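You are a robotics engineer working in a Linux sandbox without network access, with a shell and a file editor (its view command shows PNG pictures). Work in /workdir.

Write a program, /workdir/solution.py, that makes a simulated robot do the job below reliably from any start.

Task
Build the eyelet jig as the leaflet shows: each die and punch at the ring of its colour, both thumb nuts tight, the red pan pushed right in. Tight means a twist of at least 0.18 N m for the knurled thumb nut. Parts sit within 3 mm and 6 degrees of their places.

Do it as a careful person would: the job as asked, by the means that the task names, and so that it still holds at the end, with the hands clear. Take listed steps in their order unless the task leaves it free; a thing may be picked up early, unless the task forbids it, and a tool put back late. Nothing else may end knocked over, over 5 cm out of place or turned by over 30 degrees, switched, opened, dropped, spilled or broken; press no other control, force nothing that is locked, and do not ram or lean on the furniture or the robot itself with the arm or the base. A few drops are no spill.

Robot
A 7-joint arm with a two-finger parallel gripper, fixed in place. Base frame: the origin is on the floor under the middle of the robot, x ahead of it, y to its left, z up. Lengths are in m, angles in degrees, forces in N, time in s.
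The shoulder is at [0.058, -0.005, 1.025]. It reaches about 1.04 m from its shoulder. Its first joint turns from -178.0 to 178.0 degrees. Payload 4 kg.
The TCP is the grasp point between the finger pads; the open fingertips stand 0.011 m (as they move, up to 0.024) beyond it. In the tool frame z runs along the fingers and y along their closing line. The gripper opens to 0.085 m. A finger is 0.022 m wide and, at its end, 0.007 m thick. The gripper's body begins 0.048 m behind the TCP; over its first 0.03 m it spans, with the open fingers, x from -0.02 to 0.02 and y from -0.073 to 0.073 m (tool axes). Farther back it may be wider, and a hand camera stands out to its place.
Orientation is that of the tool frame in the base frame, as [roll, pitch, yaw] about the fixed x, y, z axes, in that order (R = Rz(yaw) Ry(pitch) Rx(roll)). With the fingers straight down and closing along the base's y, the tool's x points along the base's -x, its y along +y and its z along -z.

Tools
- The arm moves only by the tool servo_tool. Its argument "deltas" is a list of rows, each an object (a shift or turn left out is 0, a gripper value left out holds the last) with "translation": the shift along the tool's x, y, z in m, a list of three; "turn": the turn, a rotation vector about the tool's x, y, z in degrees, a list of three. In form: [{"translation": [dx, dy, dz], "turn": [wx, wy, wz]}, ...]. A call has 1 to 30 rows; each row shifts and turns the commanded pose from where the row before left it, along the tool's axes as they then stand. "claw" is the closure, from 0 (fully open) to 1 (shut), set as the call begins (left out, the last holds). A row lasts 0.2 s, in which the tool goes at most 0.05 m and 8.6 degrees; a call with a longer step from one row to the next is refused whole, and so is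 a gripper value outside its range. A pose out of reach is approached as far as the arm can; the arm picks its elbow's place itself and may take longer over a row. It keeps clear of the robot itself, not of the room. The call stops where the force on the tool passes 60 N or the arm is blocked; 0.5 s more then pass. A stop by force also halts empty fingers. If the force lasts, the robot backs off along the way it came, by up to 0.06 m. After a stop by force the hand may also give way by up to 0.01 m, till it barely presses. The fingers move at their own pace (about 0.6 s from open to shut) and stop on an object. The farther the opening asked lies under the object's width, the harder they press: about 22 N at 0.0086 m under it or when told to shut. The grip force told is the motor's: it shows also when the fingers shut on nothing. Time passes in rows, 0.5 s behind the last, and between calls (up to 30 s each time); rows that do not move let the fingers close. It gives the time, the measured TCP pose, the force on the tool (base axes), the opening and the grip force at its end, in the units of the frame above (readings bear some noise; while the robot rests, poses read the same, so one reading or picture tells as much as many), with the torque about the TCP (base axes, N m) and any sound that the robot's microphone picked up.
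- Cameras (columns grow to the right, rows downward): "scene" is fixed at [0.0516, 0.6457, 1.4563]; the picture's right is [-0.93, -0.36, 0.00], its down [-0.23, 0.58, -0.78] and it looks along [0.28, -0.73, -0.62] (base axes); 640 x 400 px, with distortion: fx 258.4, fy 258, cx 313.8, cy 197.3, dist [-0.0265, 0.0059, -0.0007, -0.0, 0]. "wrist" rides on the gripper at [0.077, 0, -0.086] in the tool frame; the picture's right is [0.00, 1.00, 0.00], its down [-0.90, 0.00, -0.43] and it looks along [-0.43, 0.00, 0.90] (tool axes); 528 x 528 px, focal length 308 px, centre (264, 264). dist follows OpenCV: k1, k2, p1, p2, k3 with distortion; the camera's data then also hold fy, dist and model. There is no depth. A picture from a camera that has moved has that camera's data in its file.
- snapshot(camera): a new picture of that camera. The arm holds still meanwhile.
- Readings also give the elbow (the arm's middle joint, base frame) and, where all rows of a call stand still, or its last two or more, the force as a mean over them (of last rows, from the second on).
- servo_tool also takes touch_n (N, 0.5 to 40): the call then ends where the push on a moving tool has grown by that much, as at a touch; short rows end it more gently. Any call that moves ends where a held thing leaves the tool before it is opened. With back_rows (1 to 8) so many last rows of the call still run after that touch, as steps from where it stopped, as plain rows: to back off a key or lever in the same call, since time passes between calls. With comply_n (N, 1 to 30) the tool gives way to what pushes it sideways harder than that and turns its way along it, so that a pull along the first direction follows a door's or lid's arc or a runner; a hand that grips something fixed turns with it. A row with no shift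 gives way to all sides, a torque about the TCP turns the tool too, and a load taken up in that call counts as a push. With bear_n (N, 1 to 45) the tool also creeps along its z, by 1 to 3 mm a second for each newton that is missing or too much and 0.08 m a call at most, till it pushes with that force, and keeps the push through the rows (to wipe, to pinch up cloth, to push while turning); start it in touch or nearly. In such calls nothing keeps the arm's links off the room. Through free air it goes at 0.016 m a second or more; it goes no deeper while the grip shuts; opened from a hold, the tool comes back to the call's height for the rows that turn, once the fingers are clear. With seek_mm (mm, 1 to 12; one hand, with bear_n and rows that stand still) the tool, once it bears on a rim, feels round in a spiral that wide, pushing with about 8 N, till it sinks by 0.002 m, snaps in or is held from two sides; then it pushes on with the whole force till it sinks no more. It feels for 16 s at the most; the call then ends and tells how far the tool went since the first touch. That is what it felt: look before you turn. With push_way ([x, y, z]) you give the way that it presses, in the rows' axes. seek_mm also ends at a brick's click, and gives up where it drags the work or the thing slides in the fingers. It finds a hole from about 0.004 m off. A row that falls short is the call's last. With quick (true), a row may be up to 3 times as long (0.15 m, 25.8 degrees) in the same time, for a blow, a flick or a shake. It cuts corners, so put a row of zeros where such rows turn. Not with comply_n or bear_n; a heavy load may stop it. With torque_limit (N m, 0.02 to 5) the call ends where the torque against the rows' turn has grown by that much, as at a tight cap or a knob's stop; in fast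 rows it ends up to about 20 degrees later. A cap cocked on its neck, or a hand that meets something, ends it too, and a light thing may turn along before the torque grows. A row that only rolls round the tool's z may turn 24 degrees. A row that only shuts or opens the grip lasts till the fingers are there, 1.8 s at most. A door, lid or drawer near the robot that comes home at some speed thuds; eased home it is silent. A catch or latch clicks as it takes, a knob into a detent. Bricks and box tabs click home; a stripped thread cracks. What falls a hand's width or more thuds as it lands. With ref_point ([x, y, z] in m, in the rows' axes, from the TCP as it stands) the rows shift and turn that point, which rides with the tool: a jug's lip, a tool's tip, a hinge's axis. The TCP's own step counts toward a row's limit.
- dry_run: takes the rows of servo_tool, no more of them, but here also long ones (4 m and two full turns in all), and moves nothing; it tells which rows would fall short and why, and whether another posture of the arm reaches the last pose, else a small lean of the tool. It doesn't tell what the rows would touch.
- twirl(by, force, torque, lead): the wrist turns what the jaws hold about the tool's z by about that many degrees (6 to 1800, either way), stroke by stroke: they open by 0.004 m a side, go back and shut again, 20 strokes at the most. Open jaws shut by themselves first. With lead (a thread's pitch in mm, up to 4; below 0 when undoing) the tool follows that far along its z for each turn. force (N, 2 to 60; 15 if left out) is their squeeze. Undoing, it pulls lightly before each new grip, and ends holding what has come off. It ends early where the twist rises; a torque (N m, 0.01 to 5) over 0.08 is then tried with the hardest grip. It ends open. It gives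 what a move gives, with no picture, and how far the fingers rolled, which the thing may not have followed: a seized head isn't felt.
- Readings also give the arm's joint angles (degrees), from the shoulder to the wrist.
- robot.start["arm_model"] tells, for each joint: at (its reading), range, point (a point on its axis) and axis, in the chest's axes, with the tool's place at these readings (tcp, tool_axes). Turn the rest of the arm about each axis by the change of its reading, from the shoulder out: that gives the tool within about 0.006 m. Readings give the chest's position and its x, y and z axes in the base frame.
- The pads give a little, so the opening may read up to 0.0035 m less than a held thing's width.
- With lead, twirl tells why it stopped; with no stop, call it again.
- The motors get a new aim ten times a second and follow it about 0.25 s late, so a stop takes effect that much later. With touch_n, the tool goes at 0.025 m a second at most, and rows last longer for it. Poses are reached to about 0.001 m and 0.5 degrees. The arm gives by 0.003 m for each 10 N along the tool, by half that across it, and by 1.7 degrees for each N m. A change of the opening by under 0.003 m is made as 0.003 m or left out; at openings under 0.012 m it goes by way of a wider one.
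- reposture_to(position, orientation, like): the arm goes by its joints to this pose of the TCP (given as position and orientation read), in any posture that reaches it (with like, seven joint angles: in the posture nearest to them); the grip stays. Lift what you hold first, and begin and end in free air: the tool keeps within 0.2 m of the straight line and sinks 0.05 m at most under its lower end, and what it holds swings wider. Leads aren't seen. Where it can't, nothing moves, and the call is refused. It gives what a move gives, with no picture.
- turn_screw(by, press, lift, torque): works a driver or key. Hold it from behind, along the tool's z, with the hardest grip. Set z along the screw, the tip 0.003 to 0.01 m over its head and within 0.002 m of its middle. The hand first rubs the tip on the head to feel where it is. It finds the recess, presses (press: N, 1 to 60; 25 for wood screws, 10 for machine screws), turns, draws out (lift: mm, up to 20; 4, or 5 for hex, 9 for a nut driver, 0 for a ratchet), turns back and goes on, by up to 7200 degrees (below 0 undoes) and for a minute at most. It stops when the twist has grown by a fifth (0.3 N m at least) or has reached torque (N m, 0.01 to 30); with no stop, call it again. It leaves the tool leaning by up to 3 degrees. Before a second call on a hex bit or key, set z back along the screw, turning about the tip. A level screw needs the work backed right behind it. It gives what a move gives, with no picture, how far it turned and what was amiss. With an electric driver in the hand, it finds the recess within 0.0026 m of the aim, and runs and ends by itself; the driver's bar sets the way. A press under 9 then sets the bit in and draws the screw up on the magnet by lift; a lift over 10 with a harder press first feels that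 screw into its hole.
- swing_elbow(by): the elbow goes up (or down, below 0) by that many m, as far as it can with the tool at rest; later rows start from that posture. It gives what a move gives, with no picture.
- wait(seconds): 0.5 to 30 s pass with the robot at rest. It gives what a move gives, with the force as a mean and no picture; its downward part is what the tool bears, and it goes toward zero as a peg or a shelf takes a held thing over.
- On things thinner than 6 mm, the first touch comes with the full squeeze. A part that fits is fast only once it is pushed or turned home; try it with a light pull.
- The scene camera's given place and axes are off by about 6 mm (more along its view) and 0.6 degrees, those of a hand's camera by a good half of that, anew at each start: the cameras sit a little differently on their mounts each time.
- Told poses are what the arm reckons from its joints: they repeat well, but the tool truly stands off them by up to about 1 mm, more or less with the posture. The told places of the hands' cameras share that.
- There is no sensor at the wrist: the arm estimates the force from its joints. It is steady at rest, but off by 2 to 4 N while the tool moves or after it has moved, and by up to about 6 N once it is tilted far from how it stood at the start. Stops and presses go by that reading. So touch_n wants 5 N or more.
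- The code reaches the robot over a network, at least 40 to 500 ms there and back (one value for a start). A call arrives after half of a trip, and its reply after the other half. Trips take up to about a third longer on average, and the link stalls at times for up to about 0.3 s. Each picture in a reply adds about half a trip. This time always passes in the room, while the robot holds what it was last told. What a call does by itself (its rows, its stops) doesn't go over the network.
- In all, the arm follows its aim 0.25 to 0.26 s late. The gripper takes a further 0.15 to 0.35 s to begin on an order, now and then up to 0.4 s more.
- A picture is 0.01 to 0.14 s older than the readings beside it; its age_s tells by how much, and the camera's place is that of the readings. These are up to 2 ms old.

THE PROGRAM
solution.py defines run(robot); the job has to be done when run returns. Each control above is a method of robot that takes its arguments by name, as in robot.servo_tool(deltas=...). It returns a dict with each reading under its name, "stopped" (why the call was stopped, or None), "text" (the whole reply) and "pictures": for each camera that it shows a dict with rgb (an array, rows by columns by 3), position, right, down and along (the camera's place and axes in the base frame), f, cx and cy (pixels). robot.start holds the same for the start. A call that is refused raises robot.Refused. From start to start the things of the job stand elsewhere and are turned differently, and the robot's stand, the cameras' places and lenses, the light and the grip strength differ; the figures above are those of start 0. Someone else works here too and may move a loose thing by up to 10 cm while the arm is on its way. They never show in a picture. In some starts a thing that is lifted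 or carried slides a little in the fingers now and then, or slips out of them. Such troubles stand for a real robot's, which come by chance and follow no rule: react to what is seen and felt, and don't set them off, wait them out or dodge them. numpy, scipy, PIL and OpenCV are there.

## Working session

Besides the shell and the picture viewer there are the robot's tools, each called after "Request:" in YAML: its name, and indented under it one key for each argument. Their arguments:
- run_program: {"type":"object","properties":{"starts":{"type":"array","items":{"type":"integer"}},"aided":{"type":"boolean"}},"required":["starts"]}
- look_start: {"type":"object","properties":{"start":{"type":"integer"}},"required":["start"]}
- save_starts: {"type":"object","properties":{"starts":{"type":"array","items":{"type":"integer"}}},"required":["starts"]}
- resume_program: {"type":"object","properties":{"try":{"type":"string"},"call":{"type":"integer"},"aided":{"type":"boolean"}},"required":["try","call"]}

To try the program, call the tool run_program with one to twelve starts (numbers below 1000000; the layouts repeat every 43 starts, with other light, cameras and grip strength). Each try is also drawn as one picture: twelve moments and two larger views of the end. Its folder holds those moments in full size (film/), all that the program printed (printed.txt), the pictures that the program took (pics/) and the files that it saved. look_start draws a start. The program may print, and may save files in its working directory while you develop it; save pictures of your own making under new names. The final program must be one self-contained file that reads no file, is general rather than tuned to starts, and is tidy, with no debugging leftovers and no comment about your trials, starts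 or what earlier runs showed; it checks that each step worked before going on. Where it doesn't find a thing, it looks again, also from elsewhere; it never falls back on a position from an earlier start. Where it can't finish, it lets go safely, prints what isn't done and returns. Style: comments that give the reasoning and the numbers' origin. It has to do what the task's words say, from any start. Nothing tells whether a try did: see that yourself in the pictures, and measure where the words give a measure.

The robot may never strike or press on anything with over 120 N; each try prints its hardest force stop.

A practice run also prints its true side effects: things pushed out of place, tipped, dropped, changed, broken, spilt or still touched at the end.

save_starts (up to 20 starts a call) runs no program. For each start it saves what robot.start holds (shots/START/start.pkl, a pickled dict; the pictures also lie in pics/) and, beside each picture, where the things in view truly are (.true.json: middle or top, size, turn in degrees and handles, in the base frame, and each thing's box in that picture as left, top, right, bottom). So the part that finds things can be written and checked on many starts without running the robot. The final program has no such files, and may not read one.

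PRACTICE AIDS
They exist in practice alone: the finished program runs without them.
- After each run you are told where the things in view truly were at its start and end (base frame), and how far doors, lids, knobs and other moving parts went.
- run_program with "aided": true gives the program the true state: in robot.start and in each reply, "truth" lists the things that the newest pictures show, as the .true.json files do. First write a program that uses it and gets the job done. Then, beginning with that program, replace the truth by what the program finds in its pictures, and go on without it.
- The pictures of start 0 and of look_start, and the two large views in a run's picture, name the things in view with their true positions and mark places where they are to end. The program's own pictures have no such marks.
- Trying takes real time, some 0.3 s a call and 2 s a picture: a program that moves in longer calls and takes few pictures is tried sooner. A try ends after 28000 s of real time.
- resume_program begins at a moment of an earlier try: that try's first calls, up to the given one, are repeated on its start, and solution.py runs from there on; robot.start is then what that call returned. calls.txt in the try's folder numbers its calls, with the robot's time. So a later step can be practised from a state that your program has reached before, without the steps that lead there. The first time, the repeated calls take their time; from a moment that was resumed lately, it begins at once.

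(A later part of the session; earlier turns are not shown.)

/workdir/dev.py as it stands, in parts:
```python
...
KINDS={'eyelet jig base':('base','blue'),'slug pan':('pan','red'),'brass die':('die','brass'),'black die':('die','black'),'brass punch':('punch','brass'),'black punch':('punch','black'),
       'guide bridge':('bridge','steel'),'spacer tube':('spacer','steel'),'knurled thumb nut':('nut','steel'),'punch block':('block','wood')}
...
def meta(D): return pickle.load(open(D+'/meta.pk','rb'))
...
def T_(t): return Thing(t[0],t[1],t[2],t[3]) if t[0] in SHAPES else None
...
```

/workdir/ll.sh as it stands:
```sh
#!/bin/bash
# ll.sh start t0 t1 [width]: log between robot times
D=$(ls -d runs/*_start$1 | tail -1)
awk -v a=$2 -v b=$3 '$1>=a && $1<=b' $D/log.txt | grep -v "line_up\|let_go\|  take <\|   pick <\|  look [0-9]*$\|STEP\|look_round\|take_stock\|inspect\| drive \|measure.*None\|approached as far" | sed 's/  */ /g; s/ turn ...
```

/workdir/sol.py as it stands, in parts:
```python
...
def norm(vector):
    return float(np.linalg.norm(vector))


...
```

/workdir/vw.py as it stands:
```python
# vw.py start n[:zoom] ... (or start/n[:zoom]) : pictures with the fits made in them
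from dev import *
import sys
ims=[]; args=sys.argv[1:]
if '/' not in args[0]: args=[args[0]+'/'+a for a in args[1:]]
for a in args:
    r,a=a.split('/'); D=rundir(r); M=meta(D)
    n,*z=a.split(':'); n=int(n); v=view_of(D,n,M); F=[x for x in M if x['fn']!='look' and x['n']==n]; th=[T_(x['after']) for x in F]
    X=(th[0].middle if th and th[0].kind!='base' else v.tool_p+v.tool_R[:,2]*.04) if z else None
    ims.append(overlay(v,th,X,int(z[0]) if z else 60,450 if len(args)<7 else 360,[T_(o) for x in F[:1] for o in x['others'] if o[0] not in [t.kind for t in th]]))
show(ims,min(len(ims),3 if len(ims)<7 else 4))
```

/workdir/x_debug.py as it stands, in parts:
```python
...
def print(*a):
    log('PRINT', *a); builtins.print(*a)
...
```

Request:
run_program:
  starts: [122,124,87,89,94,96,100,101,106,108]
  aided: true

```text
start 122: the program ran to its end; ended at 1090 s after 391 calls; force stops 0; side effects: none; picture: runs/023_start122/film.png
truly, at the start (base frame, m): eyelet jig base middle [0.325, 0.467, 0.787], turned -45.0 degrees; slug pan middle [0.172, 0.434, 0.747], turned 174.0 degrees; brass die middle [0.134, 0.529, 0.75], turned 101.0 degrees; brass punch middle [0.213, 0.687, 0.773], turned -61.0 degrees; black die middle [0.128, 0.625, 0.75], turned -156.0 degrees; black punch middle [0.28, 0.592, 0.773], turned -166.0 degrees; guide bridge middle [0.385, 0.325, 0.748], turned 57.0 degrees; spacer tube middle [0.538, 0.334, 0.755], turned 28.0 degrees; spacer tube middle [0.4, 0.505, 0.755], turned 152.0 degrees; knurled thumb nut middle [0.504, 0.276, 0.747], turned 43.0 degrees; knurled thumb nut middle [0.439, 0.271, 0.747], turned -70.0 degrees; red collar template middle [-0.093, 0.583, 0.752], turned -20.0 degrees; large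 pocket template middle [-0.037, 0.641, 0.752], turned 55.0 degrees; punch block middle [0.192, 0.611, 0.752], turned -42.0 degrees; small pocket template middle [0.019, 0.698, 0.752], turned -120.0 degrees; cuff template middle [0.076, 0.754, 0.752], turned -37.0 degrees
truly, at the end (base frame, m): eyelet jig base middle [0.325, 0.466, 0.787], turned -45.0 degrees; slug pan middle [0.321, 0.463, 0.753], turned -45.0 degrees; brass die middle [0.32, 0.488, 0.775], turned 110.0 degrees; brass punch middle [0.32, 0.488, 0.819], turned -61.0 degrees; black die middle [0.347, 0.462, 0.775], turned 174.0 degrees; black punch middle [0.347, 0.462, 0.819], turned -151.0 degrees; guide bridge middle [0.333, 0.475, 0.814], turned 135.0 degrees; spacer tube middle [0.38, 0.428, 0.791], turned 57.0 degrees; spacer tube middle [0.287, 0.522, 0.791], turned 151.0 degrees; knurled thumb nut middle [0.287, 0.522, 0.829], turned 49.0 degrees; knurled thumb nut middle [0.38, 0.428, 0.829], turned -78.0 degrees; eyelet jig leaflet middle [0.459, 0.602, 0.88], turned -45.0 degrees; punch block middle [0.192, 0.611, 0.752], turned -42.0 degrees; tension disc middle [0.517, 0.192, 0.761], turned 135.0 degrees; tension disc middle [0.554, 0.228, 0.761], turned 135.0 degrees; tension disc middle [0.59, 0.265, 0.761], turned 135.0 degrees
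Setback: stopped in row 17: the held thing left the tool
The jig is built.
cpu 89 t 1089.2 looks 81 done 10

start 124: the program ran to its end; ended at 1250 s after 544 calls; force stops 0; side effects: none; picture: runs/023_start124/film.png
truly, at the start (base frame, m): eyelet jig base middle [0.61, 0.2, 0.787], turned -90.0 degrees; slug pan middle [0.497, 0.31, 0.747], turned -81.0 degrees; brass die middle [0.525, 0.333, 0.754], turned -175.0 degrees; brass punch middle [0.699, 0.334, 0.773], turned -80.0 degrees; black die middle [0.586, 0.437, 0.75], turned 28.0 degrees; black punch middle [0.689, 0.244, 0.773], turned -78.0 degrees; guide bridge middle [0.509, 0.113, 0.748], turned 92.0 degrees; spacer tube middle [0.692, 0.08, 0.755], turned 170.0 degrees; spacer tube middle [0.694, 0.151, 0.755], turned -19.0 degrees; knurled thumb nut middle [0.62, 0.035, 0.747], turned -83.0 degrees; knurled thumb nut middle [0.509, -0.012, 0.747], turned 139.0 degrees; red collar template middle [0.397, 0.579, 0.752], turned -65.0 degrees
truly, at the end (base frame, m): eyelet jig base middle [0.61, 0.2, 0.787], turned -90.0 degrees; slug pan middle [0.605, 0.2, 0.753], turned -90.0 degrees; brass die middle [0.623, 0.219, 0.775], turned 175.0 degrees; brass punch middle [0.505, 0.264, 0.748], turned -55.0 degrees; black die middle [0.622, 0.181, 0.775], turned 20.0 degrees; black punch middle [0.622, 0.181, 0.819], turned -78.0 degrees; guide bridge middle [0.623, 0.2, 0.814], turned 90.0 degrees; spacer tube middle [0.622, 0.134, 0.791], turned -144.0 degrees; spacer tube middle [0.622, 0.266, 0.791], turned -17.0 degrees; knurled thumb nut middle [0.622, 0.266, 0.829], turned 165.0 degrees; knurled thumb nut middle [0.622, 0.134, 0.829], turned 130.0 degrees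; punch block middle [0.622, 0.375, 0.752], turned -90.0 degrees; eyelet jig leaflet middle [0.809, 0.229, 0.88], turned -90.0 degrees; red collar template middle [0.397, 0.579, 0.752], turned -65.0 degrees; tension disc middle [0.499, -0.13, 0.761], turned 90.0 degrees; tension disc middle [0.551, -0.13, 0.761], turned 90.0 degrees
Setback: stopped in row 17: the held thing left the tool
Setback: stopped in row 21: the held thing left the tool
Setback: the brass punch has turned in the fingers
Setback: the brass punch has turned in the fingers
Setback: out of reach
Setback: out of reach
Setback: out of reach
Setback: out of reach
Setback: out of reach
Setback: out of reach
Not done: brass punch
cpu 75 t 1249.8 looks 96 done 9

start 87: the program ran to its end; ended at 1024 s after 383 calls; force stops 0; side effects: none; picture: runs/023_start87/film.png
truly, at the start (base frame, m): eyelet jig base middle [0.56, 0.2, 0.787], turned -90.0 degrees; slug pan middle [0.442, 0.29, 0.747], turned -92.0 degrees; brass die middle [0.472, 0.368, 0.75], turned 153.0 degrees; brass punch middle [0.641, 0.399, 0.773], turned 116.0 degrees; black die middle [0.548, 0.451, 0.75], turned -109.0 degrees; black punch middle [0.598, 0.35, 0.778], turned -90.0 degrees; guide bridge middle [0.55, -0.051, 0.748], turned 179.0 degrees; spacer tube middle [0.481, 0.197, 0.755], turned -123.0 degrees; spacer tube middle [0.428, 0.168, 0.755], turned 93.0 degrees; knurled thumb nut middle [0.609, 0.036, 0.747], turned 28.0 degrees; knurled thumb nut middle [0.538, 0.031, 0.747], turned 108.0 degrees; punch block middle [0.572, 0.375, 0.752], turned -90.0 degrees; eyelet jig leaflet middle [0.756, 0.2, 0.88], turned -90.0 degrees
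truly, at the end (base frame, m): eyelet jig base middle [0.56, 0.2, 0.787], turned -90.0 degrees; slug pan middle [0.555, 0.201, 0.753], turned -90.0 degrees; brass die middle [0.573, 0.22, 0.775], turned 138.0 degrees; brass punch middle [0.572, 0.22, 0.819], turned 101.0 degrees; black die middle [0.573, 0.182, 0.775], turned -140.0 degrees; black punch middle [0.572, 0.181, 0.819], turned -106.0 degrees; guide bridge middle [0.572, 0.2, 0.814], turned -90.0 degrees; spacer tube middle [0.573, 0.267, 0.791], turned -124.0 degrees; spacer tube middle [0.572, 0.134, 0.791], turned 79.0 degrees; knurled thumb nut middle [0.572, 0.266, 0.829], turned 16.0 degrees; knurled thumb nut middle [0.572, 0.134, 0.829], turned 98.0 degrees; eyelet jig leaflet middle [0.756, 0.2, 0.88], turned -90.0 degrees; punch block middle [0.572, 0.375, 0.752], turned -90.0 degrees; tension disc middle [0.501, -0.13, 0.761], turned 90.0 degrees; tension disc middle [0.553, -0.13, 0.761], turned 90.0 degrees; tension disc middle [0.449, -0.13, 0.761], turned 90.0 degrees
Setback: the spacer is not where it was
The jig is built.
cpu 61 t 1023.5 looks 72 done 10

start 89: the program ran to its end; ended at 1103 s after 432 calls; force stops 0; side effects: none; picture: runs/023_start89/film.png
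truly, at the start (base frame, m): eyelet jig base middle [0.66, 0.1, 0.787], turned -90.0 degrees; slug pan middle [0.531, 0.121, 0.747], turned -21.0 degrees; brass die middle [0.58, 0.242, 0.75], turned -40.0 degrees; brass punch middle [0.692, 0.311, 0.778], turned -92.0 degrees; black die middle [0.608, 0.31, 0.75], turned -126.0 degrees; black punch middle [0.743, 0.154, 0.773], turned 29.0 degrees; guide bridge middle [0.561, -0.052, 0.748], turned -78.0 degrees; spacer tube middle [0.457, -0.003, 0.755], turned 161.0 degrees; spacer tube middle [0.713, -0.062, 0.755], turned 75.0 degrees; knurled thumb nut middle [0.739, 0.037, 0.747], turned -90.0 degrees; knurled thumb nut middle [0.671, -0.101, 0.747], turned -79.0 degrees; tension disc middle [0.549, -0.28, 0.758], turned 90.0 degrees; tension disc middle [0.549, -0.23, 0.761], turned 90.0 degrees; tension disc middle [0.601, -0.28, 0.758], turned 90.0 degrees; tension disc middle [0.601, -0.23, 0.761], turned 90.0 degrees; eyelet bar middle [0.562, -0.46, 0.75], turned -88.0 degrees
truly, at the end (base frame, m): eyelet jig base middle [0.66, 0.1, 0.787], turned -90.0 degrees; slug pan middle [0.654, 0.101, 0.753], turned -90.0 degrees; brass die middle [0.671, 0.12, 0.775], turned -41.0 degrees; brass punch middle [0.672, 0.12, 0.819], turned -107.0 degrees; black die middle [0.672, 0.081, 0.775], turned -156.0 degrees; black punch middle [0.672, 0.082, 0.819], turned 0.0 degrees; guide bridge middle [0.672, 0.101, 0.814], turned -90.0 degrees; spacer tube middle [0.672, 0.035, 0.791], turned 176.0 degrees; spacer tube middle [0.672, 0.166, 0.791], turned 90.0 degrees; knurled thumb nut middle [0.672, 0.166, 0.829], turned -127.0 degrees; knurled thumb nut middle [0.672, 0.034, 0.829], turned -90.0 degrees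; eyelet jig leaflet middle [0.856, 0.1, 0.88], turned -90.0 degrees; punch block middle [0.666, 0.287, 0.752], turned -92.0 degrees; disc peg board middle [0.627, -0.255, 0.753], turned -90.0 degrees
Setback: the fingers missed the brass die
Setback: stopped in row 5: the held thing left the tool
The jig is built.
cpu 112 t 1103.1 looks 94 done 10

start 94: the program ran to its end; ended at 1081 s after 370 calls; force stops 0; side effects: none; picture: runs/023_start94/film.png
truly, at the start (base frame, m): eyelet jig base middle [0.61, 0.1, 0.787], turned -90.0 degrees; slug pan middle [0.493, 0.183, 0.747], turned -35.0 degrees; brass die middle [0.554, 0.279, 0.75], turned -146.0 degrees; brass punch middle [0.72, 0.342, 0.773], turned 59.0 degrees; black die middle [0.609, 0.344, 0.75], turned -134.0 degrees; black punch middle [0.688, 0.246, 0.773], turned 162.0 degrees; guide bridge middle [0.489, -0.072, 0.748], turned -121.0 degrees; spacer tube middle [0.667, -0.173, 0.755], turned 91.0 degrees; spacer tube middle [0.693, 0.164, 0.755], turned -66.0 degrees; knurled thumb nut middle [0.642, -0.06, 0.747], turned -7.0 degrees; knurled thumb nut middle [0.678, -0.117, 0.747], turned -164.0 degrees; tension disc middle [0.551, -0.23, 0.761], turned 90.0 degrees; tension disc middle [0.499, -0.23, 0.761], turned 90.0 degrees; tension disc middle [0.603, -0.23, 0.761], turned 90.0 degrees; tension disc middle [0.655, -0.23, 0.761], turned 90.0 degrees; tension disc middle [0.551, -0.28, 0.758], turned 90.0 degrees
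truly, at the end (base frame, m): eyelet jig base middle [0.61, 0.1, 0.787], turned -90.0 degrees; slug pan middle [0.604, 0.101, 0.753], turned -90.0 degrees; brass die middle [0.621, 0.119, 0.775], turned 168.0 degrees; brass punch middle [0.623, 0.119, 0.819], turned 15.0 degrees; black die middle [0.622, 0.081, 0.775], turned -164.0 degrees; black punch middle [0.622, 0.081, 0.819], turned 153.0 degrees; guide bridge middle [0.622, 0.1, 0.814], turned -90.0 degrees; spacer tube middle [0.622, 0.034, 0.791], turned 106.0 degrees; spacer tube middle [0.622, 0.167, 0.791], turned -66.0 degrees; knurled thumb nut middle [0.622, 0.034, 0.829], turned -21.0 degrees; knurled thumb nut middle [0.622, 0.166, 0.829], turned -158.0 degrees; eyelet jig leaflet middle [0.806, 0.1, 0.88], turned -90.0 degrees; punch block middle [0.611, 0.265, 0.752], turned -92.0 degrees; tension disc middle [0.551, -0.23, 0.761], turned 90.0 degrees; tension disc middle [0.603, -0.23, 0.761], turned 90.0 degrees; disc peg board middle [0.577, -0.255, 0.753], turned -90.0 degrees
The jig is built.
cpu 62 t 1080.5 looks 66 done 10

start 96: the program ran to its end; ended at 1093 s after 440 calls; force stops 0; side effects: none; picture: runs/023_start96/film.png
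truly, at the start (base frame, m): eyelet jig base middle [0.71, 0.15, 0.787], turned -90.0 degrees; slug pan middle [0.577, 0.262, 0.747], turned 47.0 degrees; brass die middle [0.665, 0.302, 0.75], turned -168.0 degrees; brass punch middle [0.694, 0.394, 0.773], turned 95.0 degrees; black die middle [0.696, 0.35, 0.763], turned -90.0 degrees; black punch middle [0.795, 0.25, 0.773], turned 176.0 degrees; guide bridge middle [0.561, 0.051, 0.748], turned -76.0 degrees; spacer tube middle [0.709, 0.006, 0.755], turned -127.0 degrees; spacer tube middle [0.768, -0.129, 0.755], turned 36.0 degrees; knurled thumb nut middle [0.644, -0.01, 0.747], turned -35.0 degrees; knurled thumb nut middle [0.78, -0.023, 0.747], turned 150.0 degrees; tension disc middle [0.599, -0.18, 0.761], turned 90.0 degrees; tension disc middle [0.651, -0.18, 0.761], turned 90.0 degrees; tension disc middle [0.599, -0.23, 0.758], turned 90.0 degrees; tension disc middle [0.703, -0.18, 0.761], turned 90.0 degrees; tension disc middle [0.651, -0.23, 0.758], turned 90.0 degrees
truly, at the end (base frame, m): eyelet jig base middle [0.69, 0.148, 0.787], turned -80.0 degrees; slug pan middle [0.685, 0.146, 0.753], turned -80.0 degrees; brass die middle [0.699, 0.168, 0.775], turned 142.0 degrees; brass punch middle [0.699, 0.168, 0.819], turned 104.0 degrees; black die middle [0.706, 0.131, 0.775], turned -95.0 degrees; black punch middle [0.705, 0.131, 0.819], turned -175.0 degrees; guide bridge middle [0.702, 0.15, 0.814], turned -80.0 degrees; spacer tube middle [0.714, 0.085, 0.791], turned -132.0 degrees; spacer tube middle [0.691, 0.215, 0.791], turned 58.0 degrees; knurled thumb nut middle [0.713, 0.085, 0.829], turned -50.0 degrees; knurled thumb nut middle [0.691, 0.215, 0.829], turned 152.0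 degrees; eyelet jig leaflet middle [0.906, 0.15, 0.88], turned -90.0 degrees; punch block middle [0.722, 0.325, 0.752], turned -90.0 degrees; tension disc middle [0.651, -0.18, 0.761], turned 90.0 degrees; tension disc middle [0.599, -0.18, 0.761], turned 90.0 degrees; tension disc middle [0.703, -0.18, 0.761], turned 90.0 degrees
Setback: the pan has turned in the fingers
Setback: the fingers missed the spacer
The jig is built.
cpu 69 t 1093.3 looks 85 done 10

start 100: the program ran to its end; ended at 1136 s after 434 calls; force stops 0; side effects: none; picture: runs/023_start100/film.png
truly, at the start (base frame, m): eyelet jig base middle [0.61, 0.05, 0.787], turned -90.0 degrees; slug pan middle [0.484, 0.231, 0.747], turned 36.0 degrees; brass die middle [0.509, 0.286, 0.75], turned 67.0 degrees; brass punch middle [0.654, 0.274, 0.773], turned 25.0 degrees; black die middle [0.605, 0.296, 0.75], turned 71.0 degrees; black punch middle [0.626, 0.199, 0.778], turned -91.0 degrees; guide bridge middle [0.445, -0.103, 0.748], turned -92.0 degrees; spacer tube middle [0.462, 0.036, 0.755], turned 175.0 degrees; spacer tube middle [0.607, -0.102, 0.755], turned -100.0 degrees; knurled thumb nut middle [0.523, -0.025, 0.747], turned -120.0 degrees; knurled thumb nut middle [0.636, -0.168, 0.747], turned -13.0 degrees; punch block middle [0.6, 0.225, 0.752], turned -91.0 degrees; large pocket template middle [0.477, 0.43, 0.752], turned 10.0 degrees; small pocket template middle [0.557, 0.43, 0.752], turned -165.0 degrees; red collar template middle [0.396, 0.429, 0.752], turned -65.0 degrees; cuff template middle [0.637, 0.43, 0.752], turned -82.0 degrees
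truly, at the end (base frame, m): eyelet jig base middle [0.61, 0.05, 0.787], turned -90.0 degrees; slug pan middle [0.604, 0.051, 0.753], turned -90.0 degrees; brass die middle [0.622, 0.069, 0.775], turned 36.0 degrees; brass punch middle [0.622, 0.069, 0.819], turned 22.0 degrees; black die middle [0.622, 0.032, 0.775], turned 42.0 degrees; black punch middle [0.622, 0.031, 0.819], turned -105.0 degrees; guide bridge middle [0.622, 0.05, 0.814], turned -90.0 degrees; spacer tube middle [0.621, -0.016, 0.791], turned 159.0 degrees; spacer tube middle [0.622, 0.116, 0.791], turned -84.0 degrees; knurled thumb nut middle [0.622, -0.016, 0.829], turned -146.0 degrees; knurled thumb nut middle [0.622, 0.116, 0.829], turned -21.0 degrees; eyelet jig leaflet middle [0.801, 0.041, 0.88], turned -90.0 degrees; punch block middle [0.599, 0.224, 0.752], turned -90.0 degrees; tension disc middle [0.551, -0.28, 0.761], turned 90.0 degrees; tension disc middle [0.603, -0.28, 0.761], turned 90.0 degrees; tension disc middle [0.499, -0.28, 0.761], turned 90.0 degrees
Setback: stopped in row 14: the held thing left the tool
Setback: the brass punch has turned in the fingers
The jig is built.
cpu 64 t 1135.4 looks 82 done 10

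start 101: the program ran to its end; ended at 897 s after 361 calls; force stops 0; side effects: none; picture: runs/023_start101/film.png
truly, at the start (base frame, m): eyelet jig base middle [0.56, 0.2, 0.787], turned -90.0 degrees; slug pan middle [0.432, 0.231, 0.747], turned -71.0 degrees; brass die middle [0.497, 0.343, 0.75], turned 71.0 degrees; brass punch middle [0.598, 0.4, 0.778], turned -90.0 degrees; black die middle [0.508, 0.394, 0.75], turned 19.0 degrees; black punch middle [0.64, 0.343, 0.773], turned -18.0 degrees; guide bridge middle [0.437, 0.061, 0.748], turned -76.0 degrees; spacer tube middle [0.428, 0.314, 0.755], turned -109.0 degrees; spacer tube middle [0.37, 0.083, 0.755], turned 78.0 degrees; knurled thumb nut middle [0.528, 0.06, 0.747], turned 19.0 degrees; knurled thumb nut middle [0.524, 0.006, 0.747], turned -77.0 degrees; tension disc middle [0.553, -0.13, 0.761], turned 90.0 degrees; tension disc middle [0.501, -0.13, 0.761], turned 90.0 degrees; tension disc middle [0.605, -0.13, 0.761], turned 90.0 degrees; tension disc middle [0.449, -0.13, 0.761], turned 90.0 degrees; tension disc middle [0.553, -0.18, 0.758], turned 90.0 degrees
truly, at the end (base frame, m): eyelet jig base middle [0.56, 0.2, 0.787], turned -90.0 degrees; slug pan middle [0.555, 0.201, 0.753], turned -90.0 degrees; brass die middle [0.572, 0.219, 0.775], turned 25.0 degrees; brass punch middle [0.572, 0.218, 0.819], turned -105.0 degrees; black die middle [0.572, 0.181, 0.775], turned -26.0 degrees; black punch middle [0.572, 0.181, 0.819], turned -33.0 degrees; guide bridge middle [0.572, 0.2, 0.814], turned -90.0 degrees; spacer tube middle [0.572, 0.266, 0.791], turned -124.0 degrees; spacer tube middle [0.572, 0.134, 0.791], turned 78.0 degrees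; knurled thumb nut middle [0.572, 0.134, 0.829], turned 22.0 degrees; knurled thumb nut middle [0.572, 0.266, 0.829], turned -71.0 degrees; eyelet jig leaflet middle [0.756, 0.2, 0.88], turned -90.0 degrees; punch block middle [0.572, 0.375, 0.752], turned -90.0 degrees; tension disc middle [0.501, -0.13, 0.761], turned 90.0 degrees; tension disc middle [0.553, -0.13, 0.761], turned 90.0 degrees; tension disc middle [0.449, -0.13, 0.761], turned 90.0 degrees
Setback: the fingers missed the nut
The jig is built.
cpu 62 t 896.8 looks 69 done 10

start 106: the program ran to its end; ended at 1048 s after 394 calls; force stops 0; side effects: none; picture: runs/023_start106/film.png
truly, at the start (base frame, m): eyelet jig base middle [0.71, 0.15, 0.787], turned -90.0 degrees; slug pan middle [0.582, 0.207, 0.747], turned 31.0 degrees; brass die middle [0.629, 0.298, 0.75], turned -65.0 degrees; brass punch middle [0.785, 0.307, 0.773], turned -110.0 degrees; black die middle [0.681, 0.359, 0.763], turned -88.0 degrees; black punch middle [0.734, 0.31, 0.778], turned -88.0 degrees; guide bridge middle [0.573, 0.034, 0.748], turned 75.0 degrees; spacer tube middle [0.741, -0.044, 0.755], turned -4.0 degrees; spacer tube middle [0.789, 0.056, 0.755], turned 155.0 degrees; knurled thumb nut middle [0.74, 0.003, 0.747], turned -132.0 degrees; knurled thumb nut middle [0.783, -0.093, 0.747], turned -116.0 degrees; red collar template middle [0.496, 0.529, 0.752], turned -65.0 degrees
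truly, at the end (base frame, m): eyelet jig base middle [0.71, 0.15, 0.787], turned -90.0 degrees; slug pan middle [0.704, 0.15, 0.753], turned -90.0 degrees; brass die middle [0.722, 0.17, 0.775], turned -110.0 degrees; brass punch middle [0.722, 0.169, 0.819], turned -101.0 degrees; black die middle [0.722, 0.131, 0.775], turned -104.0 degrees; black punch middle [0.723, 0.131, 0.819], turned -138.0 degrees; guide bridge middle [0.722, 0.151, 0.814], turned 90.0 degrees; spacer tube middle [0.722, 0.085, 0.791], turned 11.0 degrees; spacer tube middle [0.722, 0.217, 0.791], turned 171.0 degrees; knurled thumb nut middle [0.722, 0.084, 0.829], turned -143.0 degrees; knurled thumb nut middle [0.722, 0.216, 0.829], turned -111.0 degrees; eyelet jig leaflet middle [0.905, 0.183, 0.88], turned -90.0 degrees; punch block middle [0.707, 0.335, 0.752], turned -88.0 degrees; tension disc middle [0.651, -0.18, 0.761], turned 90.0 degrees; tension disc middle [0.703, -0.18, 0.761], turned 90.0 degrees; tension disc middle [0.599, -0.18, 0.761], turned 90.0 degrees
Setback: stopped in row 3: the held thing left the tool
The jig is built.
cpu 63 t 1047.1 looks 75 done 10

start 108: the program ran to its end; ended at 1012 s after 413 calls; force stops 0; side effects: none; picture: runs/023_start108/film.png
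truly, at the start (base frame, m): eyelet jig base middle [0.628, 0.107, 0.787], turned -94.0 degrees; slug pan middle [0.481, 0.145, 0.747], turned -34.0 degrees; brass die middle [0.58, 0.235, 0.763], turned -93.0 degrees; brass punch middle [0.706, 0.341, 0.773], turned 117.0 degrees; black die middle [0.534, 0.342, 0.75], turned 48.0 degrees; black punch middle [0.682, 0.229, 0.773], turned 39.0 degrees; guide bridge middle [0.485, -0.083, 0.748], turned -99.0 degrees; spacer tube middle [0.758, -0.164, 0.755], turned -114.0 degrees; spacer tube middle [0.52, 0.039, 0.755], turned 130.0 degrees; knurled thumb nut middle [0.585, -0.048, 0.747], turned -12.0 degrees; knurled thumb nut middle [0.578, -0.135, 0.747], turned 104.0 degrees; red collar template middle [0.396, 0.479, 0.752], turned -65.0 degrees; large pocket template middle [0.477, 0.48, 0.752], turned 10.0 degrees; small pocket template middle [0.557, 0.48, 0.752], turned -165.0 degrees; punch block middle [0.607, 0.259, 0.752], turned -93.0 degrees
truly, at the end (base frame, m): eyelet jig base middle [0.628, 0.107, 0.787], turned -94.0 degrees; slug pan middle [0.623, 0.108, 0.753], turned -94.0 degrees; brass die middle [0.641, 0.125, 0.775], turned -109.0 degrees; brass punch middle [0.642, 0.125, 0.819], turned 83.0 degrees; black die middle [0.639, 0.087, 0.775], turned 7.0 degrees; black punch middle [0.639, 0.087, 0.819], turned 35.0 degrees; guide bridge middle [0.64, 0.106, 0.814], turned -94.0 degrees; spacer tube middle [0.645, 0.173, 0.791], turned -89.0 degrees; spacer tube middle [0.636, 0.041, 0.791], turned 140.0 degrees; knurled thumb nut middle [0.636, 0.04, 0.829], turned -28.0 degrees; knurled thumb nut middle [0.645, 0.172, 0.829], turned 101.0 degrees; eyelet jig leaflet middle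 [0.799, 0.082, 0.88], turned -92.0 degrees; punch block middle [0.607, 0.259, 0.752], turned -93.0 degrees; tension disc middle [0.551, -0.23, 0.761], turned 90.0 degrees; tension disc middle [0.603, -0.23, 0.761], turned 90.0 degrees; tension disc middle [0.499, -0.23, 0.761], turned 90.0 degrees
Setback: stopped in row 11: the held thing left the tool
Setback: stopped in row 3: the held thing left the tool
The jig is built.
cpu 67 t 1011.7 looks 75 done 10
```

```bash
cd /workdir; ./ll.sh 124 1020 1250 170 | sed 's/-> <base.*<brass punch/<brass punch/' | cut -c1-170 | head -60; tail -12 runs/023_start124/moves.txt | cut -c1-200
```

```text
1023.9 fit_held brass punch 0.42 d[-28. 0.4 5.9] turn[0. -34.6 -0.]
1023.9 fit base 0.63 d[-0.4 0.2 0.1] turn[-0. -0. -0.1]
1028.6 fit_held brass punch 0.74 d[-13.7 -0.2 -3.5] turn[0. -14.5 -0.]
1028.6 fit base 0.56 d[0.7 -0.2 0.3] turn[-0.1 -0. 0.2]
1028.6 PRINT Setback: the brass punch has turned in the fingers
1028.6 recover
1029.9 set_down
1060.5 fit base 0.80 d[-0.5 0.1 0.1] turn[-0.1 0.1 -0.3]
1060.5 <brass punch [523.1 254.2 745.5] y-172 t84> <pan [61
1079.6 fit base 0.71 d[0.1 0.2 -0.1] turn[0. 0. 0.1]
1079.6 <brass punch [523.1 254.2 745.5] y-172 t84> <black punch [689. 243.7 740.1] y1 t0> <pan [6
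1079.6 fit_in <black punch [689. 243.7 740.1] y1 t0> G(h90 t0 held[0. 0. 74.4]) Goal<black punch [621.8 180.7 786.1] y-0 t0> [black punch 19]
1093.1 fit black punch 0.80 d[-0.4 0.1 0.]
1102.3 -> w19.6 f28.1 held[-0.4 0. 74.]
1102.3 fit black punch 0.78 d[0.3 0.2 0.]
1108.5 fit_held black punch 0.76 d[-0.9 -0.4 0.4]
1108.5 fit base 0.56 d[-0.5 -0.1 -0.]
1117.5 ! [622.5 181.5 860.] F [2.8, -0.6, 2.5] ['TOUCH
1117.5 -> True rel[-0.3 0.4 -0.5]
1121.2 fit base 0.55 d[0.3 0.1 0.] turn[0. -0. -0.]
1121.2 measure [black punch 19] 0 a0.70 p0.98
1121.2 fit_in <brass punch [523.1 254.2 745.5] y-172 t84> G(h-82 t0 held[57.2 0. 24.7]) Goal<brass punch [621.8 218.5 786.1] y75 t0> [brass punch -19]
1129.9 fit brass punch 0.76 d[0.2 0.5 -0.] turn[0. -0. -0.]
1139.9 -> w20.0 f27.5 held[56.7 0. 24.8]
1139.9 fit brass punch 0.67 d[-0.1 0.3 -0.]
1163.7 fit_held brass punch 0.80 d[0.4 -0.4 -0.1]
1163.7 fit base 0.68 d[0.4 2.5 -3.4] turn[0.1 -0. 0.]
1165.7 fit_held brass punch 0.80 d[0.3 -0.1 -0.1]
1165.7 fit base 0.63 d[0.1 -0.7 -0.8]
1171.1 ! [600.4 226.7 881.3] F [1.0, -1.1, -1.4] ['TOUCH
1171.1 -> False rel[0. -0. 35.7]
1177.9 fit_held brass punch 0.76 d[-0.4 0.2 -0.1]
1183.5 ! [603.2 224. 881.3] F [4.5, 1.5, -2.1] ['TOUCH
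1183.5 -> False rel[2. 3.2 36.1]
1190.2 fit_held brass punch 0.79 d[0.9 0. -7.5] turn[-0. 6.3 0.]
1190.2 PRINT Setback: the brass punch has turned in the fingers
1190.2 recover
1194.3 set_down
1239.5 PRINT Setback: out of reach
1239.5 recover
1241.4 PRINT Setback: out of reach
1241.4 recover
1243.3 PRINT Setback: out of reach
1243.3 recover
1245.2 PRINT Setback: out of reach
1245.2 recover
1247.1 PRINT Setback: out of reach
1247.1 recover
1249.0 PRINT Setback: out of reach
1249.8 PRINT Not done: brass punch
1239.5 #533 follow [499.3 261.3 938.2] F [-0.5, 1.3, 0.7] T [-0.12, 0.03, -0.13] w 0.0852 q [-0.2, 81.3, -117.4, 82.8, -94.7, -117.4, 175.6] 
1240.3 #534 grip [499.1 261.5 938.4] F [0.7, 1.7, 0.2] T [-0.06, 0.25, -0.15] w 0.0852 q [-0.1, 81.2, -117.4, 82.8, -94.7, -117.4, 175.5] 
1241.4 #535 follow [496.4 261.3 938.5] F [2.1, 2.2, 1.0] T [-0.23, 0.3, -0.07] w 0.0852 q [-0.2, 81.2, -117.4, 83.8, -94.8, -117.2, 175.2] 
1242.2 #536 grip [496.4 261.4 938.4] F [2.2, 2.1, 1.0] T [-0.22, 0.31, -0.08] w 0.0852 q [-0.2, 81.2, -117.4, 83.8, -94.8, -117.2, 175.2] 
1243.3 #537 follow [494.4 261.1 938.5] F [1.0, -0.1, -0.8] T [0.2, 0.1, -0.07] w 0.0852 q [-0.3, 81.2, -117.4, 84.2, -95.0, -117.2, 175.3] 
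1244.1 #538 grip [494.5 261.1 938.5] F [0.9, -0.1, -0.8] T [0.2, 0.08, -0.08] w 0.0852 q [-0.3, 81.2, -117.4, 84.2, -95.0, -117.2, 175.3] 
1245.2 #539 follow [491.5 262.4 936.9] F [1.1, -0.9, -0.9] T [0.35, 0.0, -0.1] w 0.0852 q [-0.2, 81.2, -117.3, 85.2, -94.9, -117.0, 175.2] 
1246.0 #540 grip [491.5 262.3 937. ] F [1.1, -1.0, -0.8] T [0.37, 0.0, -0.1] w 0.0852 q [-0.3, 81.2, -117.3, 85.2, -94.9, -117.0, 175.2] 
1247.1 #541 follow [489.4 262.3 937.1] F [1.3, 0.8, -0.2] T [0.06, 0.18, -0.05] w 0.0852 q [-0.3, 81.2, -117.4, 85.6, -95.1, -117.0, 175.3] 
1247.9 #542 grip [489.5 262.3 937.2] F [1.3, 0.8, -0.1] T [0.05, 0.19, -0.04] w 0.0852 q [-0.3, 81.2, -117.4, 85.6, -95.1, -117.0, 175.3] 
1249.0 #543 follow [486.7 262.2 937.3] F [2.0, 0.9, 0.3] T [-0.04, 0.38, -0.03] w 0.0852 q [-0.3, 81.8, -118.4, 86.9, -94.5, -117.5, 175.1] 
1249.8 #544 follow [485.7 262.1 954.8] F [1.5, -0.2, 1.1] T [0.12, 0.18, -0.09] w 0.0852 q [0.0, 79.8, -118.8, 85.4, -96.0, -118.1, 175.5] 
```

```bash
cd /workdir; for s in 96 100; do grep -B7 "PRINT Setback: the.*turned" runs/023_start$s/log.txt | grep -v "take <\|line_up" | cut -c1-130| sed 's/  */ /g'; done; grep -A40 "PRINT Setback: stopped" runs/023_start89/log.txt | grep "pick <\|survey$" | cut -c1-110
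```

```text
 108.9 -> w12.1 f24.6 held[-48.9 -0. 26.7]
 108.9 look 17
 108.9 fit pan 0.54 d[1.3 1.3 0. ] turn[0. 0. 0.]
 110.3 put_down Goal<pan [545.6 357.6 740.3] y90 t0>
 113.4 look 18
 113.4 fit_held pan 0.61 d[ 0.6 -1. 7.3] turn[-0. 10. 0.]
 113.4 PRINT Setback: the pan has turned in the fingers
 959.6 look 60
 959.6 fit_held brass punch 0.60 d[-27.5 0.3 -0.1] turn[ -0. -31. -0.]
 959.6 fit base 0.59 d[ 0.1 0.2 -0. ] turn[-0. -0. -0.]
 965.4 look 61
 965.4 fit_held brass punch 0.75 d[-33. 0.1 -31.1] turn[ -0. -46. -0.]
 965.4 fit base 0.58 d[0.3 0.2 0.2] turn[ 0. 0. -0.]
 965.4 PRINT Setback: the brass punch has turned in the fingers
 449.4    pick <bridge [562.9 -39.2 739.3] y104 t0> G(h-76 t0 held[ 0.   0.  26.5])
 502.4    pick <nut [739.5  35.8 739.3] y-0 t0> G(h165 t0 held[ 0.   0.  26.1])
```

```bash
cd /workdir; awk '$1>985 && $1<1030' runs/023_start124/log.txt | grep "look\|fit_in\|pick\|fit_held\|-> w" | cut -c1-170| sed 's/  */ /g';  awk '$1>1015 && $1<1026' runs/023_start124/moves.txt | cut -c1-190; awk '$1>935 && $1<961' runs/023_start100/log.txt | grep "look\|fit_in\|fit_held\|-> w" | cut -c1-170| sed 's/  */ /g'; awk '$1>1139 && $1<1240' runs/023_start124/moves.txt | cut -c1-200 | sed 's/F \[.*q \[/q [/' | awk 'NR%2'
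```

```text
1001.5 look 71
1001.5 fit_in <brass punch [698.6 333.9 740.1] y1 t0> G(h-90 t-10 held[10. -0. 66.5]) Goal<brass punch [621.7 219.2 786.1] y-15 t0> [brass punch -19]
1001.5 pick <brass punch [698.6 333.9 740.1] y1 t0> G(h-90 t-10 held[10. -0. 66.5])
1006.9 look 72
1017.6 -> w19.6 f27.6 held[ 9.3 -0. 66.5]
1017.6 look 73
1023.9 look 74
1023.9 fit_held brass punch 0.42 d[-28. 0.4 5.9] turn[ 0. -34.6 -0. ]
1028.6 look 75
1028.6 fit_held brass punch 0.74 d[-13.7 -0.2 -3.5] turn[ 0. -14.5 -0. ]
1015.4 #401 trim [699.1 333.1 807.3] F [-0.2, 0.2, 2.1] T [-0.18, -0.04, -0.08] w 0.03 q [27.5, 68.4, 15.7, 34.7, -24.7, 75.2, -106.5] 
1016.4 #402 trim [698.1 331.3 807.3] F [0.8, 0.5, 1.1] T [-0.19, 0.03, 0.03] w 0.03 q [27.6, 67.9, 15.6, 35.9, -24.6, 74.5, -105.8] 
1017.6 #403 grip [697.9 331.7 807.2] F [-0.8, -0.4, 0.6] T [0.06, -0.13, 0.0] w 0.0196 q [27.6, 67.9, 15.6, 35.8, -24.6, 74.5, -105.9] 
1019.2 #405 follow [698.2 331.9 822.2] F [0.4, -0.1, -0.8] T [0.01, 0.11, -0.06] w 0.0196 q [27.5, 67.2, 15.8, 34.6, -24.4, 76.3, -106.4] 
1023.9 #406 follow [622.2 215.  903.1] F [-1.6, -2.9, 10.0] T [-0.08, 0.15, 0.07] w 0.0192 q [26.7, 42.9, 19.5, 72.4, -24.6, 63.2, -107.3] 
 938.7 look 58
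 950.9 -> w19.6 f27.5 held[ 0.3 0. 66.8]
 950.9 look 59
 959.6 look 60
 959.6 fit_held brass punch 0.60 d[-27.5 0.3 -0.1] turn[ -0. -31. -0.]
1139.9 #475 grip [514.1 310.1 770. ] q [47.0, 51.1, 22.3, 84.3, -22.5, 48.9, -99.2] 
1148.4 #478 follow [493.4 257.1 786. ] q [96.9, 69.1, 59.0, 121.4, 42.5, -2.6, -42.7] 
1156.0 #480 raise_elbow [493.4 257.  786.3] q [67.5, 51.6, 13.2, 120.6, -80.6, -39.8, 92.5] 
1162.7 #482 raise_elbow [603.3 223.2 887.8] q [72.1, 64.6, 29.8, 116.0, -72.2, -57.9, 174.2] 
1164.8 #485 follow [600.7 227.5 888.1] q [71.8, 64.0, 28.3, 115.7, -72.8, -59.0, 175.4] 
1166.8 #488 follow [600.2 225.4 889.2] q [71.7, 63.9, 28.4, 116.0, -72.7, -59.1, 175.2] 
1168.5 #490 trim [601.1 226.7 889.2] q [71.8, 64.2, 28.4, 115.7, -72.8, -59.4, 175.0] 
1171.1 #492 follow [600.4 226.7 881.3] q [72.3, 65.3, 29.0, 115.4, -73.2, -58.3, 175.1] stopped in row 5: the force on the tool changed by as much as wa
1173.4 #494 follow [599.7 226.  888.1] q [72.6, 64.3, 29.4, 115.9, -73.1, -58.0, 175.3] 
1176.9 #496 raise_elbow [603.2 223.  888.6] q [71.4, 64.3, 28.8, 116.0, -72.0, -59.1, 174.2] 
1179.1 #499 follow [603.2 223.1 888.5] q [69.2, 63.4, 25.6, 115.9, -71.5, -61.9, 175.3] 
1180.8 #501 trim [604.  222.4 888.7] q [69.8, 63.4, 26.6, 115.9, -71.8, -60.6, 175.8] 
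1183.5 #503 follow [603.2 224.  881.3] q [69.9, 64.7, 26.5, 115.7, -71.5, -61.0, 174.5] stopped in row 6: the force on the tool changed by as much as 
1185.8 #505 follow [603.2 223.1 887.9] q [70.1, 63.6, 26.9, 116.2, -71.2, -60.5, 175.0] 
1189.2 #507 raise_elbow [603.6 223.  887.9] q [71.9, 64.5, 29.5, 115.8, -72.4, -58.1, 174.8] 
1191.3 #510 grip [603.6 223.  888. ] q [71.9, 64.5, 29.5, 115.8, -72.4, -58.1, 174.8] 
1201.3 #512 follow [487.  211.5 786.4] q [57.9, 47.4, 7.7, 127.3, -71.1, -39.8, 59.1] 
1209.1 #514 raise_elbow [516.  284.6 786.9] q [20.6, 48.7, -19.5, 86.4, -160.2, -47.6, 14.8] 
1211.7 #516 raise_elbow [517.5 286.  787.8] q [20.4, 49.1, -19.8, 85.4, -160.5, -48.6, 13.3] 
1216.4 #518 grip [517.3 286.3 768.6] q [18.2, 51.8, -23.9, 85.8, -154.9, -47.5, 9.1] 
1218.9 #520 follow [517.6 286.7 821.4] q [16.9, 47.4, -26.6, 83.8, -156.4, -54.0, 10.3] 
1223.0 #522 follow [504.9 263.6 940.5] q [9.6, 38.4, -37.2, 79.8, -156.6, -69.6, 37.2] 
1228.9 #525 follow [446.6 228.3 928. ] q [-7.0, 22.5, -48.5, 115.9, -144.8, -33.1, 102.6] 
1231.6 #527 raise_elbow [446.5 228.4 927.7] q [9.9, 17.4, -25.4, 116.4, -163.3, -28.8, 119.7] 
1237.0 #530 raise_elbow [504.7 263.7 939.6] q [-3.0, 72.2, -103.0, 79.5, -105.8, -105.4, 175.3] 
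1239.5 #533 follow [499.3 261.3 938.2] q [-0.2, 81.3, -117.4, 82.8, -94.7, -117.4, 175.6] 
```

```bash
cd /workdir; python3 vw.py 124/73:150 124/74:200 124/75:200 100/60:200 100/61:200 96/18:200;  awk '$1>950 && $1<961' runs/023_start100/moves.txt | cut -c1-190; grep "pick <brass punch" runs/023_start100/log.txt
```

```text
950.9 #333 grip [652.9 273.9 806.5] F [-0.3, 0.1, -1.6] T [0.09, -0.08, -0.01] w 0.0196 q [33.1, 60.5, 22.2, 53.5, -20.6, 69.3, -104.1] 
953.1 #335 follow [653.5 273.5 822.7] F [0.5, -1.3, -2.5] T [0.32, 0.1, -0.15] w 0.0192 q [33.1, 59.5, 22.4, 52.6, -20.3, 71.1, -104.3] 
959.6 #336 follow [621.3  69.3 896.5] F [-1.9, -0.3, -0.6] T [0.1, -0.42, -0.03] w 0.0192 q [21.2, 43.2, 27.4, 74.2, -20.2, 67.1, -97.7] 
 932.3    pick <brass punch [653.3 273.6 739.7] y0 t0> G(h-90 t0 held[ 0.   0.  67.4])
1069.4    pick <brass punch [507.2 108.7 739.7] y0 t0> G(h-90 t0 held[ 0.   0.  67.4])
```

View /workdir/pics/m.png

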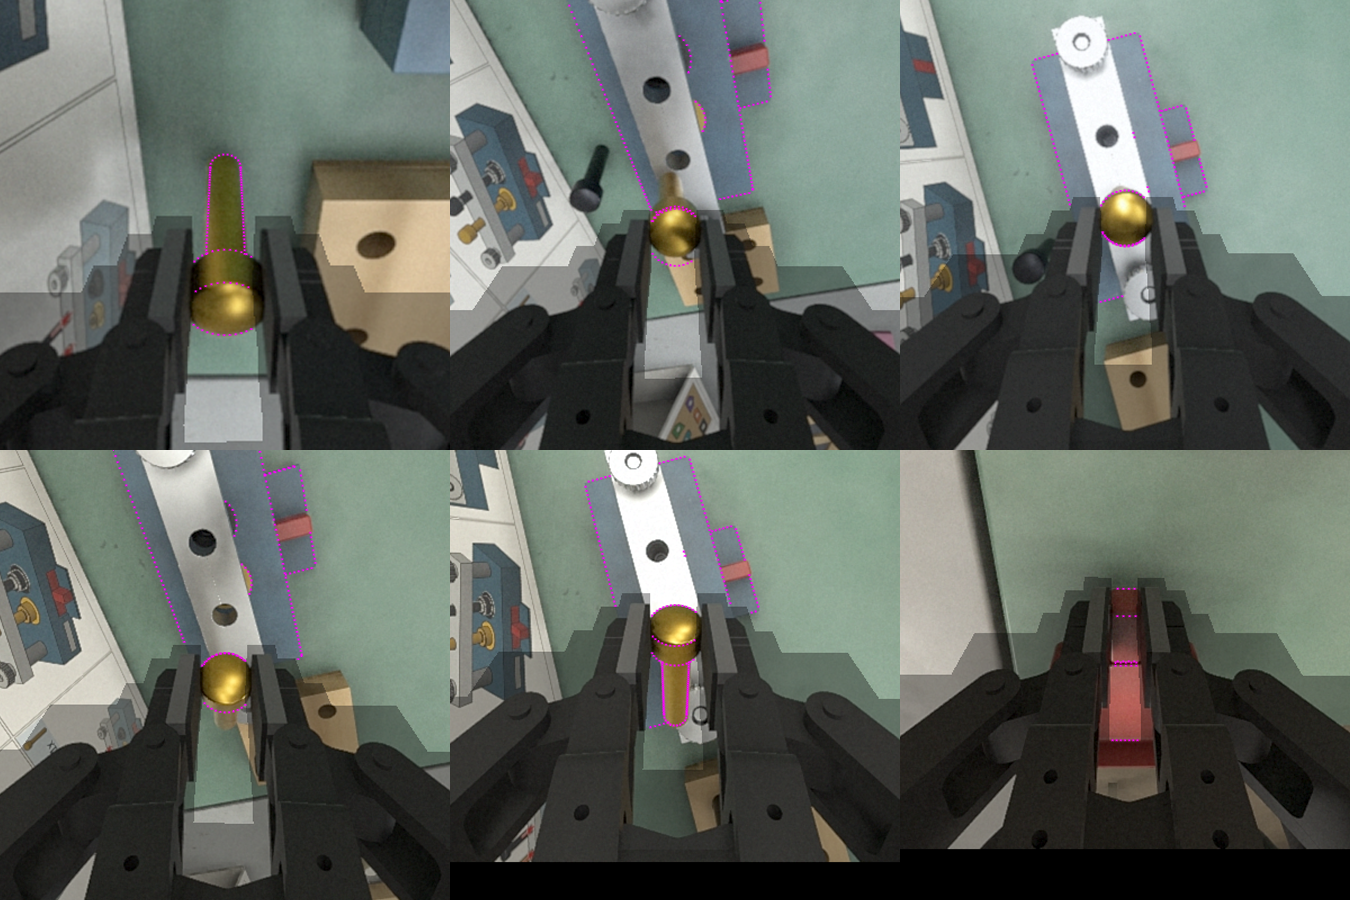

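```bash
cd /workdir; cat > t18.py <<'EOF'
# true slides in the fingers: truth in the tool frame at check_hold looks vs. at the grip
from dev import *
import sys
np.set_printoptions(precision=1)
tot=0
for D in sorted(glob.glob(sys.argv[1])):
    M=meta(D); L={x['n']:x for x in M if x['fn']=='look'}; ref=None
    for x in M:
        if x['fn'] in('seize','check_hold'):
            l=L[x['n']]; t=T_(x['after']); b=T_(x['before'])
            C=[y for y in l['truth'] or [] if KINDS.get(y['name'])==(t.kind,t.colour)]
            if not C:
                if x['fn']=='seize': ref=None
                continue
            y=min(C,key=lambda y:norm(np.array(y['centre'])-t.middle)); c=(np.array(y['centre'])-l['p'])@l['R']*1000
            if norm(np.array(y['centre'])-t.middle)>.06: continue
            if x['fn']=='seize': ref=c; continue
            tot+=1
            d=(t.middle-np.array(y['centre']))@l['R']*1000
            if ref is not None and (norm(c-ref)>2.5 or norm(d)>3.5 or abs(y['tilt']-t.tilt)>3): print(D[5:],x['n'],t,'slid',c-ref,'tilt',y['tilt'],'| fit err',d,'tilt',round(t.tilt),'s',round(x['score'],2))
print(tot)
EOF
python3 t18.py 'runs/02[0123]*'
```

```text
021_start43 76 black punch slid [ 0.8 -0.  -0.1] tilt 6 | fit err [0.9 0.7 1.7] tilt 0 s 0.63
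021_start43 77 black punch slid [-15.8   0.2 -17.4] tilt 75 | fit err [19.1  0.4 24.4] tilt 1 s 0.31
021_start47 24 pan slid [ 0.5 -0.8  1.8] tilt 4 | fit err [-1.   0.8 -1.5] tilt 0 s 0.5
021_start50 88 black punch slid [-0.4 -0.6  0.2] tilt 0 | fit err [ 0.6 -0.1  0.7] tilt 4 s 0.74
021_start50 89 black punch slid [-0.3 -0.9  0. ] tilt 4 | fit err [0.9 0.3 1.2] tilt 0 s 0.67
021_start50 90 black punch slid [-1.   0.3 -1.6] tilt 7 | fit err [ 1.2 -0.5  2.8] tilt 0 s 0.52
021_start50 91 black punch slid [-1.5 -0.7 -1.8] tilt 9 | fit err [2.8 0.3 4.2] tilt 5 s 0.54
021_start50 92 black punch slid [-2.3  0.5 -2.5] tilt 14 | fit err [-2.1 -0.2  3. ] tilt 13 s 0.58
021_start59 35 brass die slid [-0.5  0.1  1.1] tilt 105 | fit err [-0.2  0.   0.2] tilt 109 s 0.71
021_start59 36 brass die slid [-0.3 -0.3  0.9] tilt 100 | fit err [-0.7  0.4  0.2] tilt 105 s 0.72
021_start69 57 brass die slid [0.2 0.7 1.7] tilt 0 | fit err [ 2.1  1.  -3.4] tilt 0 s 0.74
021_start69 73 nut slid [ 0.3 -0.1  3.8] tilt 2 | fit err [ 0.4  0.3 -2.3] tilt 2 s 0.68
021_start69 74 nut slid [-0.2 -0.3  3.4] tilt 2 | fit err [ 0.8 -0.2 -2.1] tilt 0 s 0.68
021_start69 87 black punch slid [ 0.8  0.6 -0.1] tilt 3 | fit err [-1.7 -0.6 -3.1] tilt 3 s 0.77
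021_start69 88 black punch slid [ 0.8 -0.1 -0.1] tilt 6 | fit err [-1.1 -0.1 -3.2] tilt 0 s 0.66
021_start69 89 black punch slid [ 2.9  0.3 -5.6] tilt 2 | fit err [-0.7 -0.4 -3.5] tilt 3 s 0.81
021_start69 90 black punch slid [ 3.3 -0.1 -5.7] tilt 5 | fit err [-1.   0.2 -0.5] tilt 4 s 0.77
021_start69 91 black punch slid [ 3.7  0.3 -5.6] tilt 1 | fit err [-0.6 -0.6 -0.7] tilt 0 s 0.76
021_start73 99 black punch slid [ 0.1 -0.3 -0.4] tilt 5 | fit err [2.7 1.4 0.3] tilt 0 s 0.66
022_start60 37 black die slid [0.2 0.  0.5] tilt 105 | fit err [-0.1 -1.1  0.9] tilt 109 s 0.7
022_start60 38 black die slid [-0.1  0.3  1. ] tilt 102 | fit err [ 0.2 -1.1  0.2] tilt 105 s 0.73
022_start61 22 brass die slid [ 0.2 -0.4  4.3] tilt 4 | fit err [ 1.  -0.1 -1.3] tilt 2 s 0.68
022_start61 23 brass die slid [-0.2 -0.7  3.9] tilt 4 | fit err [ 0.6  0.1 -0.8] tilt 0 s 0.71
022_start61 45 bridge slid [ 0.7 -0.7  3.5] tilt 0 | fit err [-0.5  0.2 -1. ] tilt 0 s 0.73
022_start61 46 bridge slid [ 0.5 -0.5  3.9] tilt 0 | fit err [-0.6  0.2 -0.3] tilt 0 s 0.8
022_start61 62 brass punch slid [ 0.  -0.   1.6] tilt 0 | fit err [1.8 0.1 1.4] tilt 5 s 0.62
022_start61 63 brass punch slid [-0.2  0.5  1.5] tilt 5 | fit err [ 1.9 -0.2  1.6] tilt 0 s 0.59
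022_start61 64 brass punch slid [-1.9 -0.1  1.4] tilt 8 | fit err [ 3.4 -0.1  2.1] tilt 0 s 0.52
022_start61 65 brass punch slid [-1.9 -0.3  1.4] tilt 11 | fit err [3.5 0.2 2.1] tilt 0 s 0.44
022_start61 66 brass punch slid [-2.6 -0.1  0.6] tilt 12 | fit err [-0.1  0.1  0.5] tilt 12 s 0.64
022_start61 67 brass punch slid [-2.7  0.3  1.2] tilt 1 | fit err [0.1 0.1 0.2] tilt 0 s 0.58
022_start74 27 brass die slid [-0.2 -0.9  0.9] tilt 105 | fit err [ 0.  -0.3  0.2] tilt 110 s 0.69
022_start74 28 brass die slid [-0.8  0.2  0.5] tilt 100 | fit err [ 0.9 -1.1  0.9] tilt 105 s 0.73
022_start81 93 brass die slid [ 0.4 -0.2  0.2] tilt 3 | fit err [-3.7  0.4  4.2] tilt 0 s 0.61
022_start83 69 black punch slid [-0.9 -0.3 12.8] tilt 1 | fit err [-1.2  0.1  2.8] tilt 1 s 0.73
022_start83 70 black punch slid [-1.3 -0.6 13.7] tilt 1 | fit err [-0.8  0.5  1.8] tilt 0 s 0.77
023_start100 60 brass punch slid [-23.4  -0.2   4.1] tilt 55 | fit err [12.4  0.8  1.9] tilt 31 s 0.6
023_start100 61 brass punch slid [-28.2   0.3  -5. ] tilt 48 | fit err [-1.2  0.4 -0.1] tilt 46 s 0.75
023_start106 48 bridge slid [ 0.1 -0.1  3.7] tilt 0 | fit err [ 0.6  0.4 -1.1] tilt 0 s 0.77
023_start106 49 bridge slid [ 0.3 -0.4  3.6] tilt 1 | fit err [0.8 1.2 0.2] tilt 0 s 0.82
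023_start106 53 nut slid [ 0.4 -0.5  7.8] tilt 2 | fit err [-0.1 -0.   0.5] tilt 0 s 0.63
023_start106 54 nut slid [-0.3  0.1  8.6] tilt 2 | fit err [ 0.4 -1.1 -0.3] tilt 0 s 0.62
023_start124 74 brass punch slid [-1.7 -0.6 15.5] tilt 19 | fit err [-7.7  2.4 -6. ] tilt 35 s 0.42
023_start124 75 brass punch slid [-7.4 -0.5 13.3] tilt 3 | fit err [-9.   2.1 -3.1] tilt 14 s 0.74
023_start124 93 brass punch slid [-0.1 -0.4 -3.4] tilt 6 | fit err [ 1.8  0.8 -1.4] tilt 6 s 0.79
023_start96 18 pan slid [ 0.3 -0.1  0.2] tilt 1 | fit err [-0.   0.7  4.5] tilt 10 s 0.61
394
```

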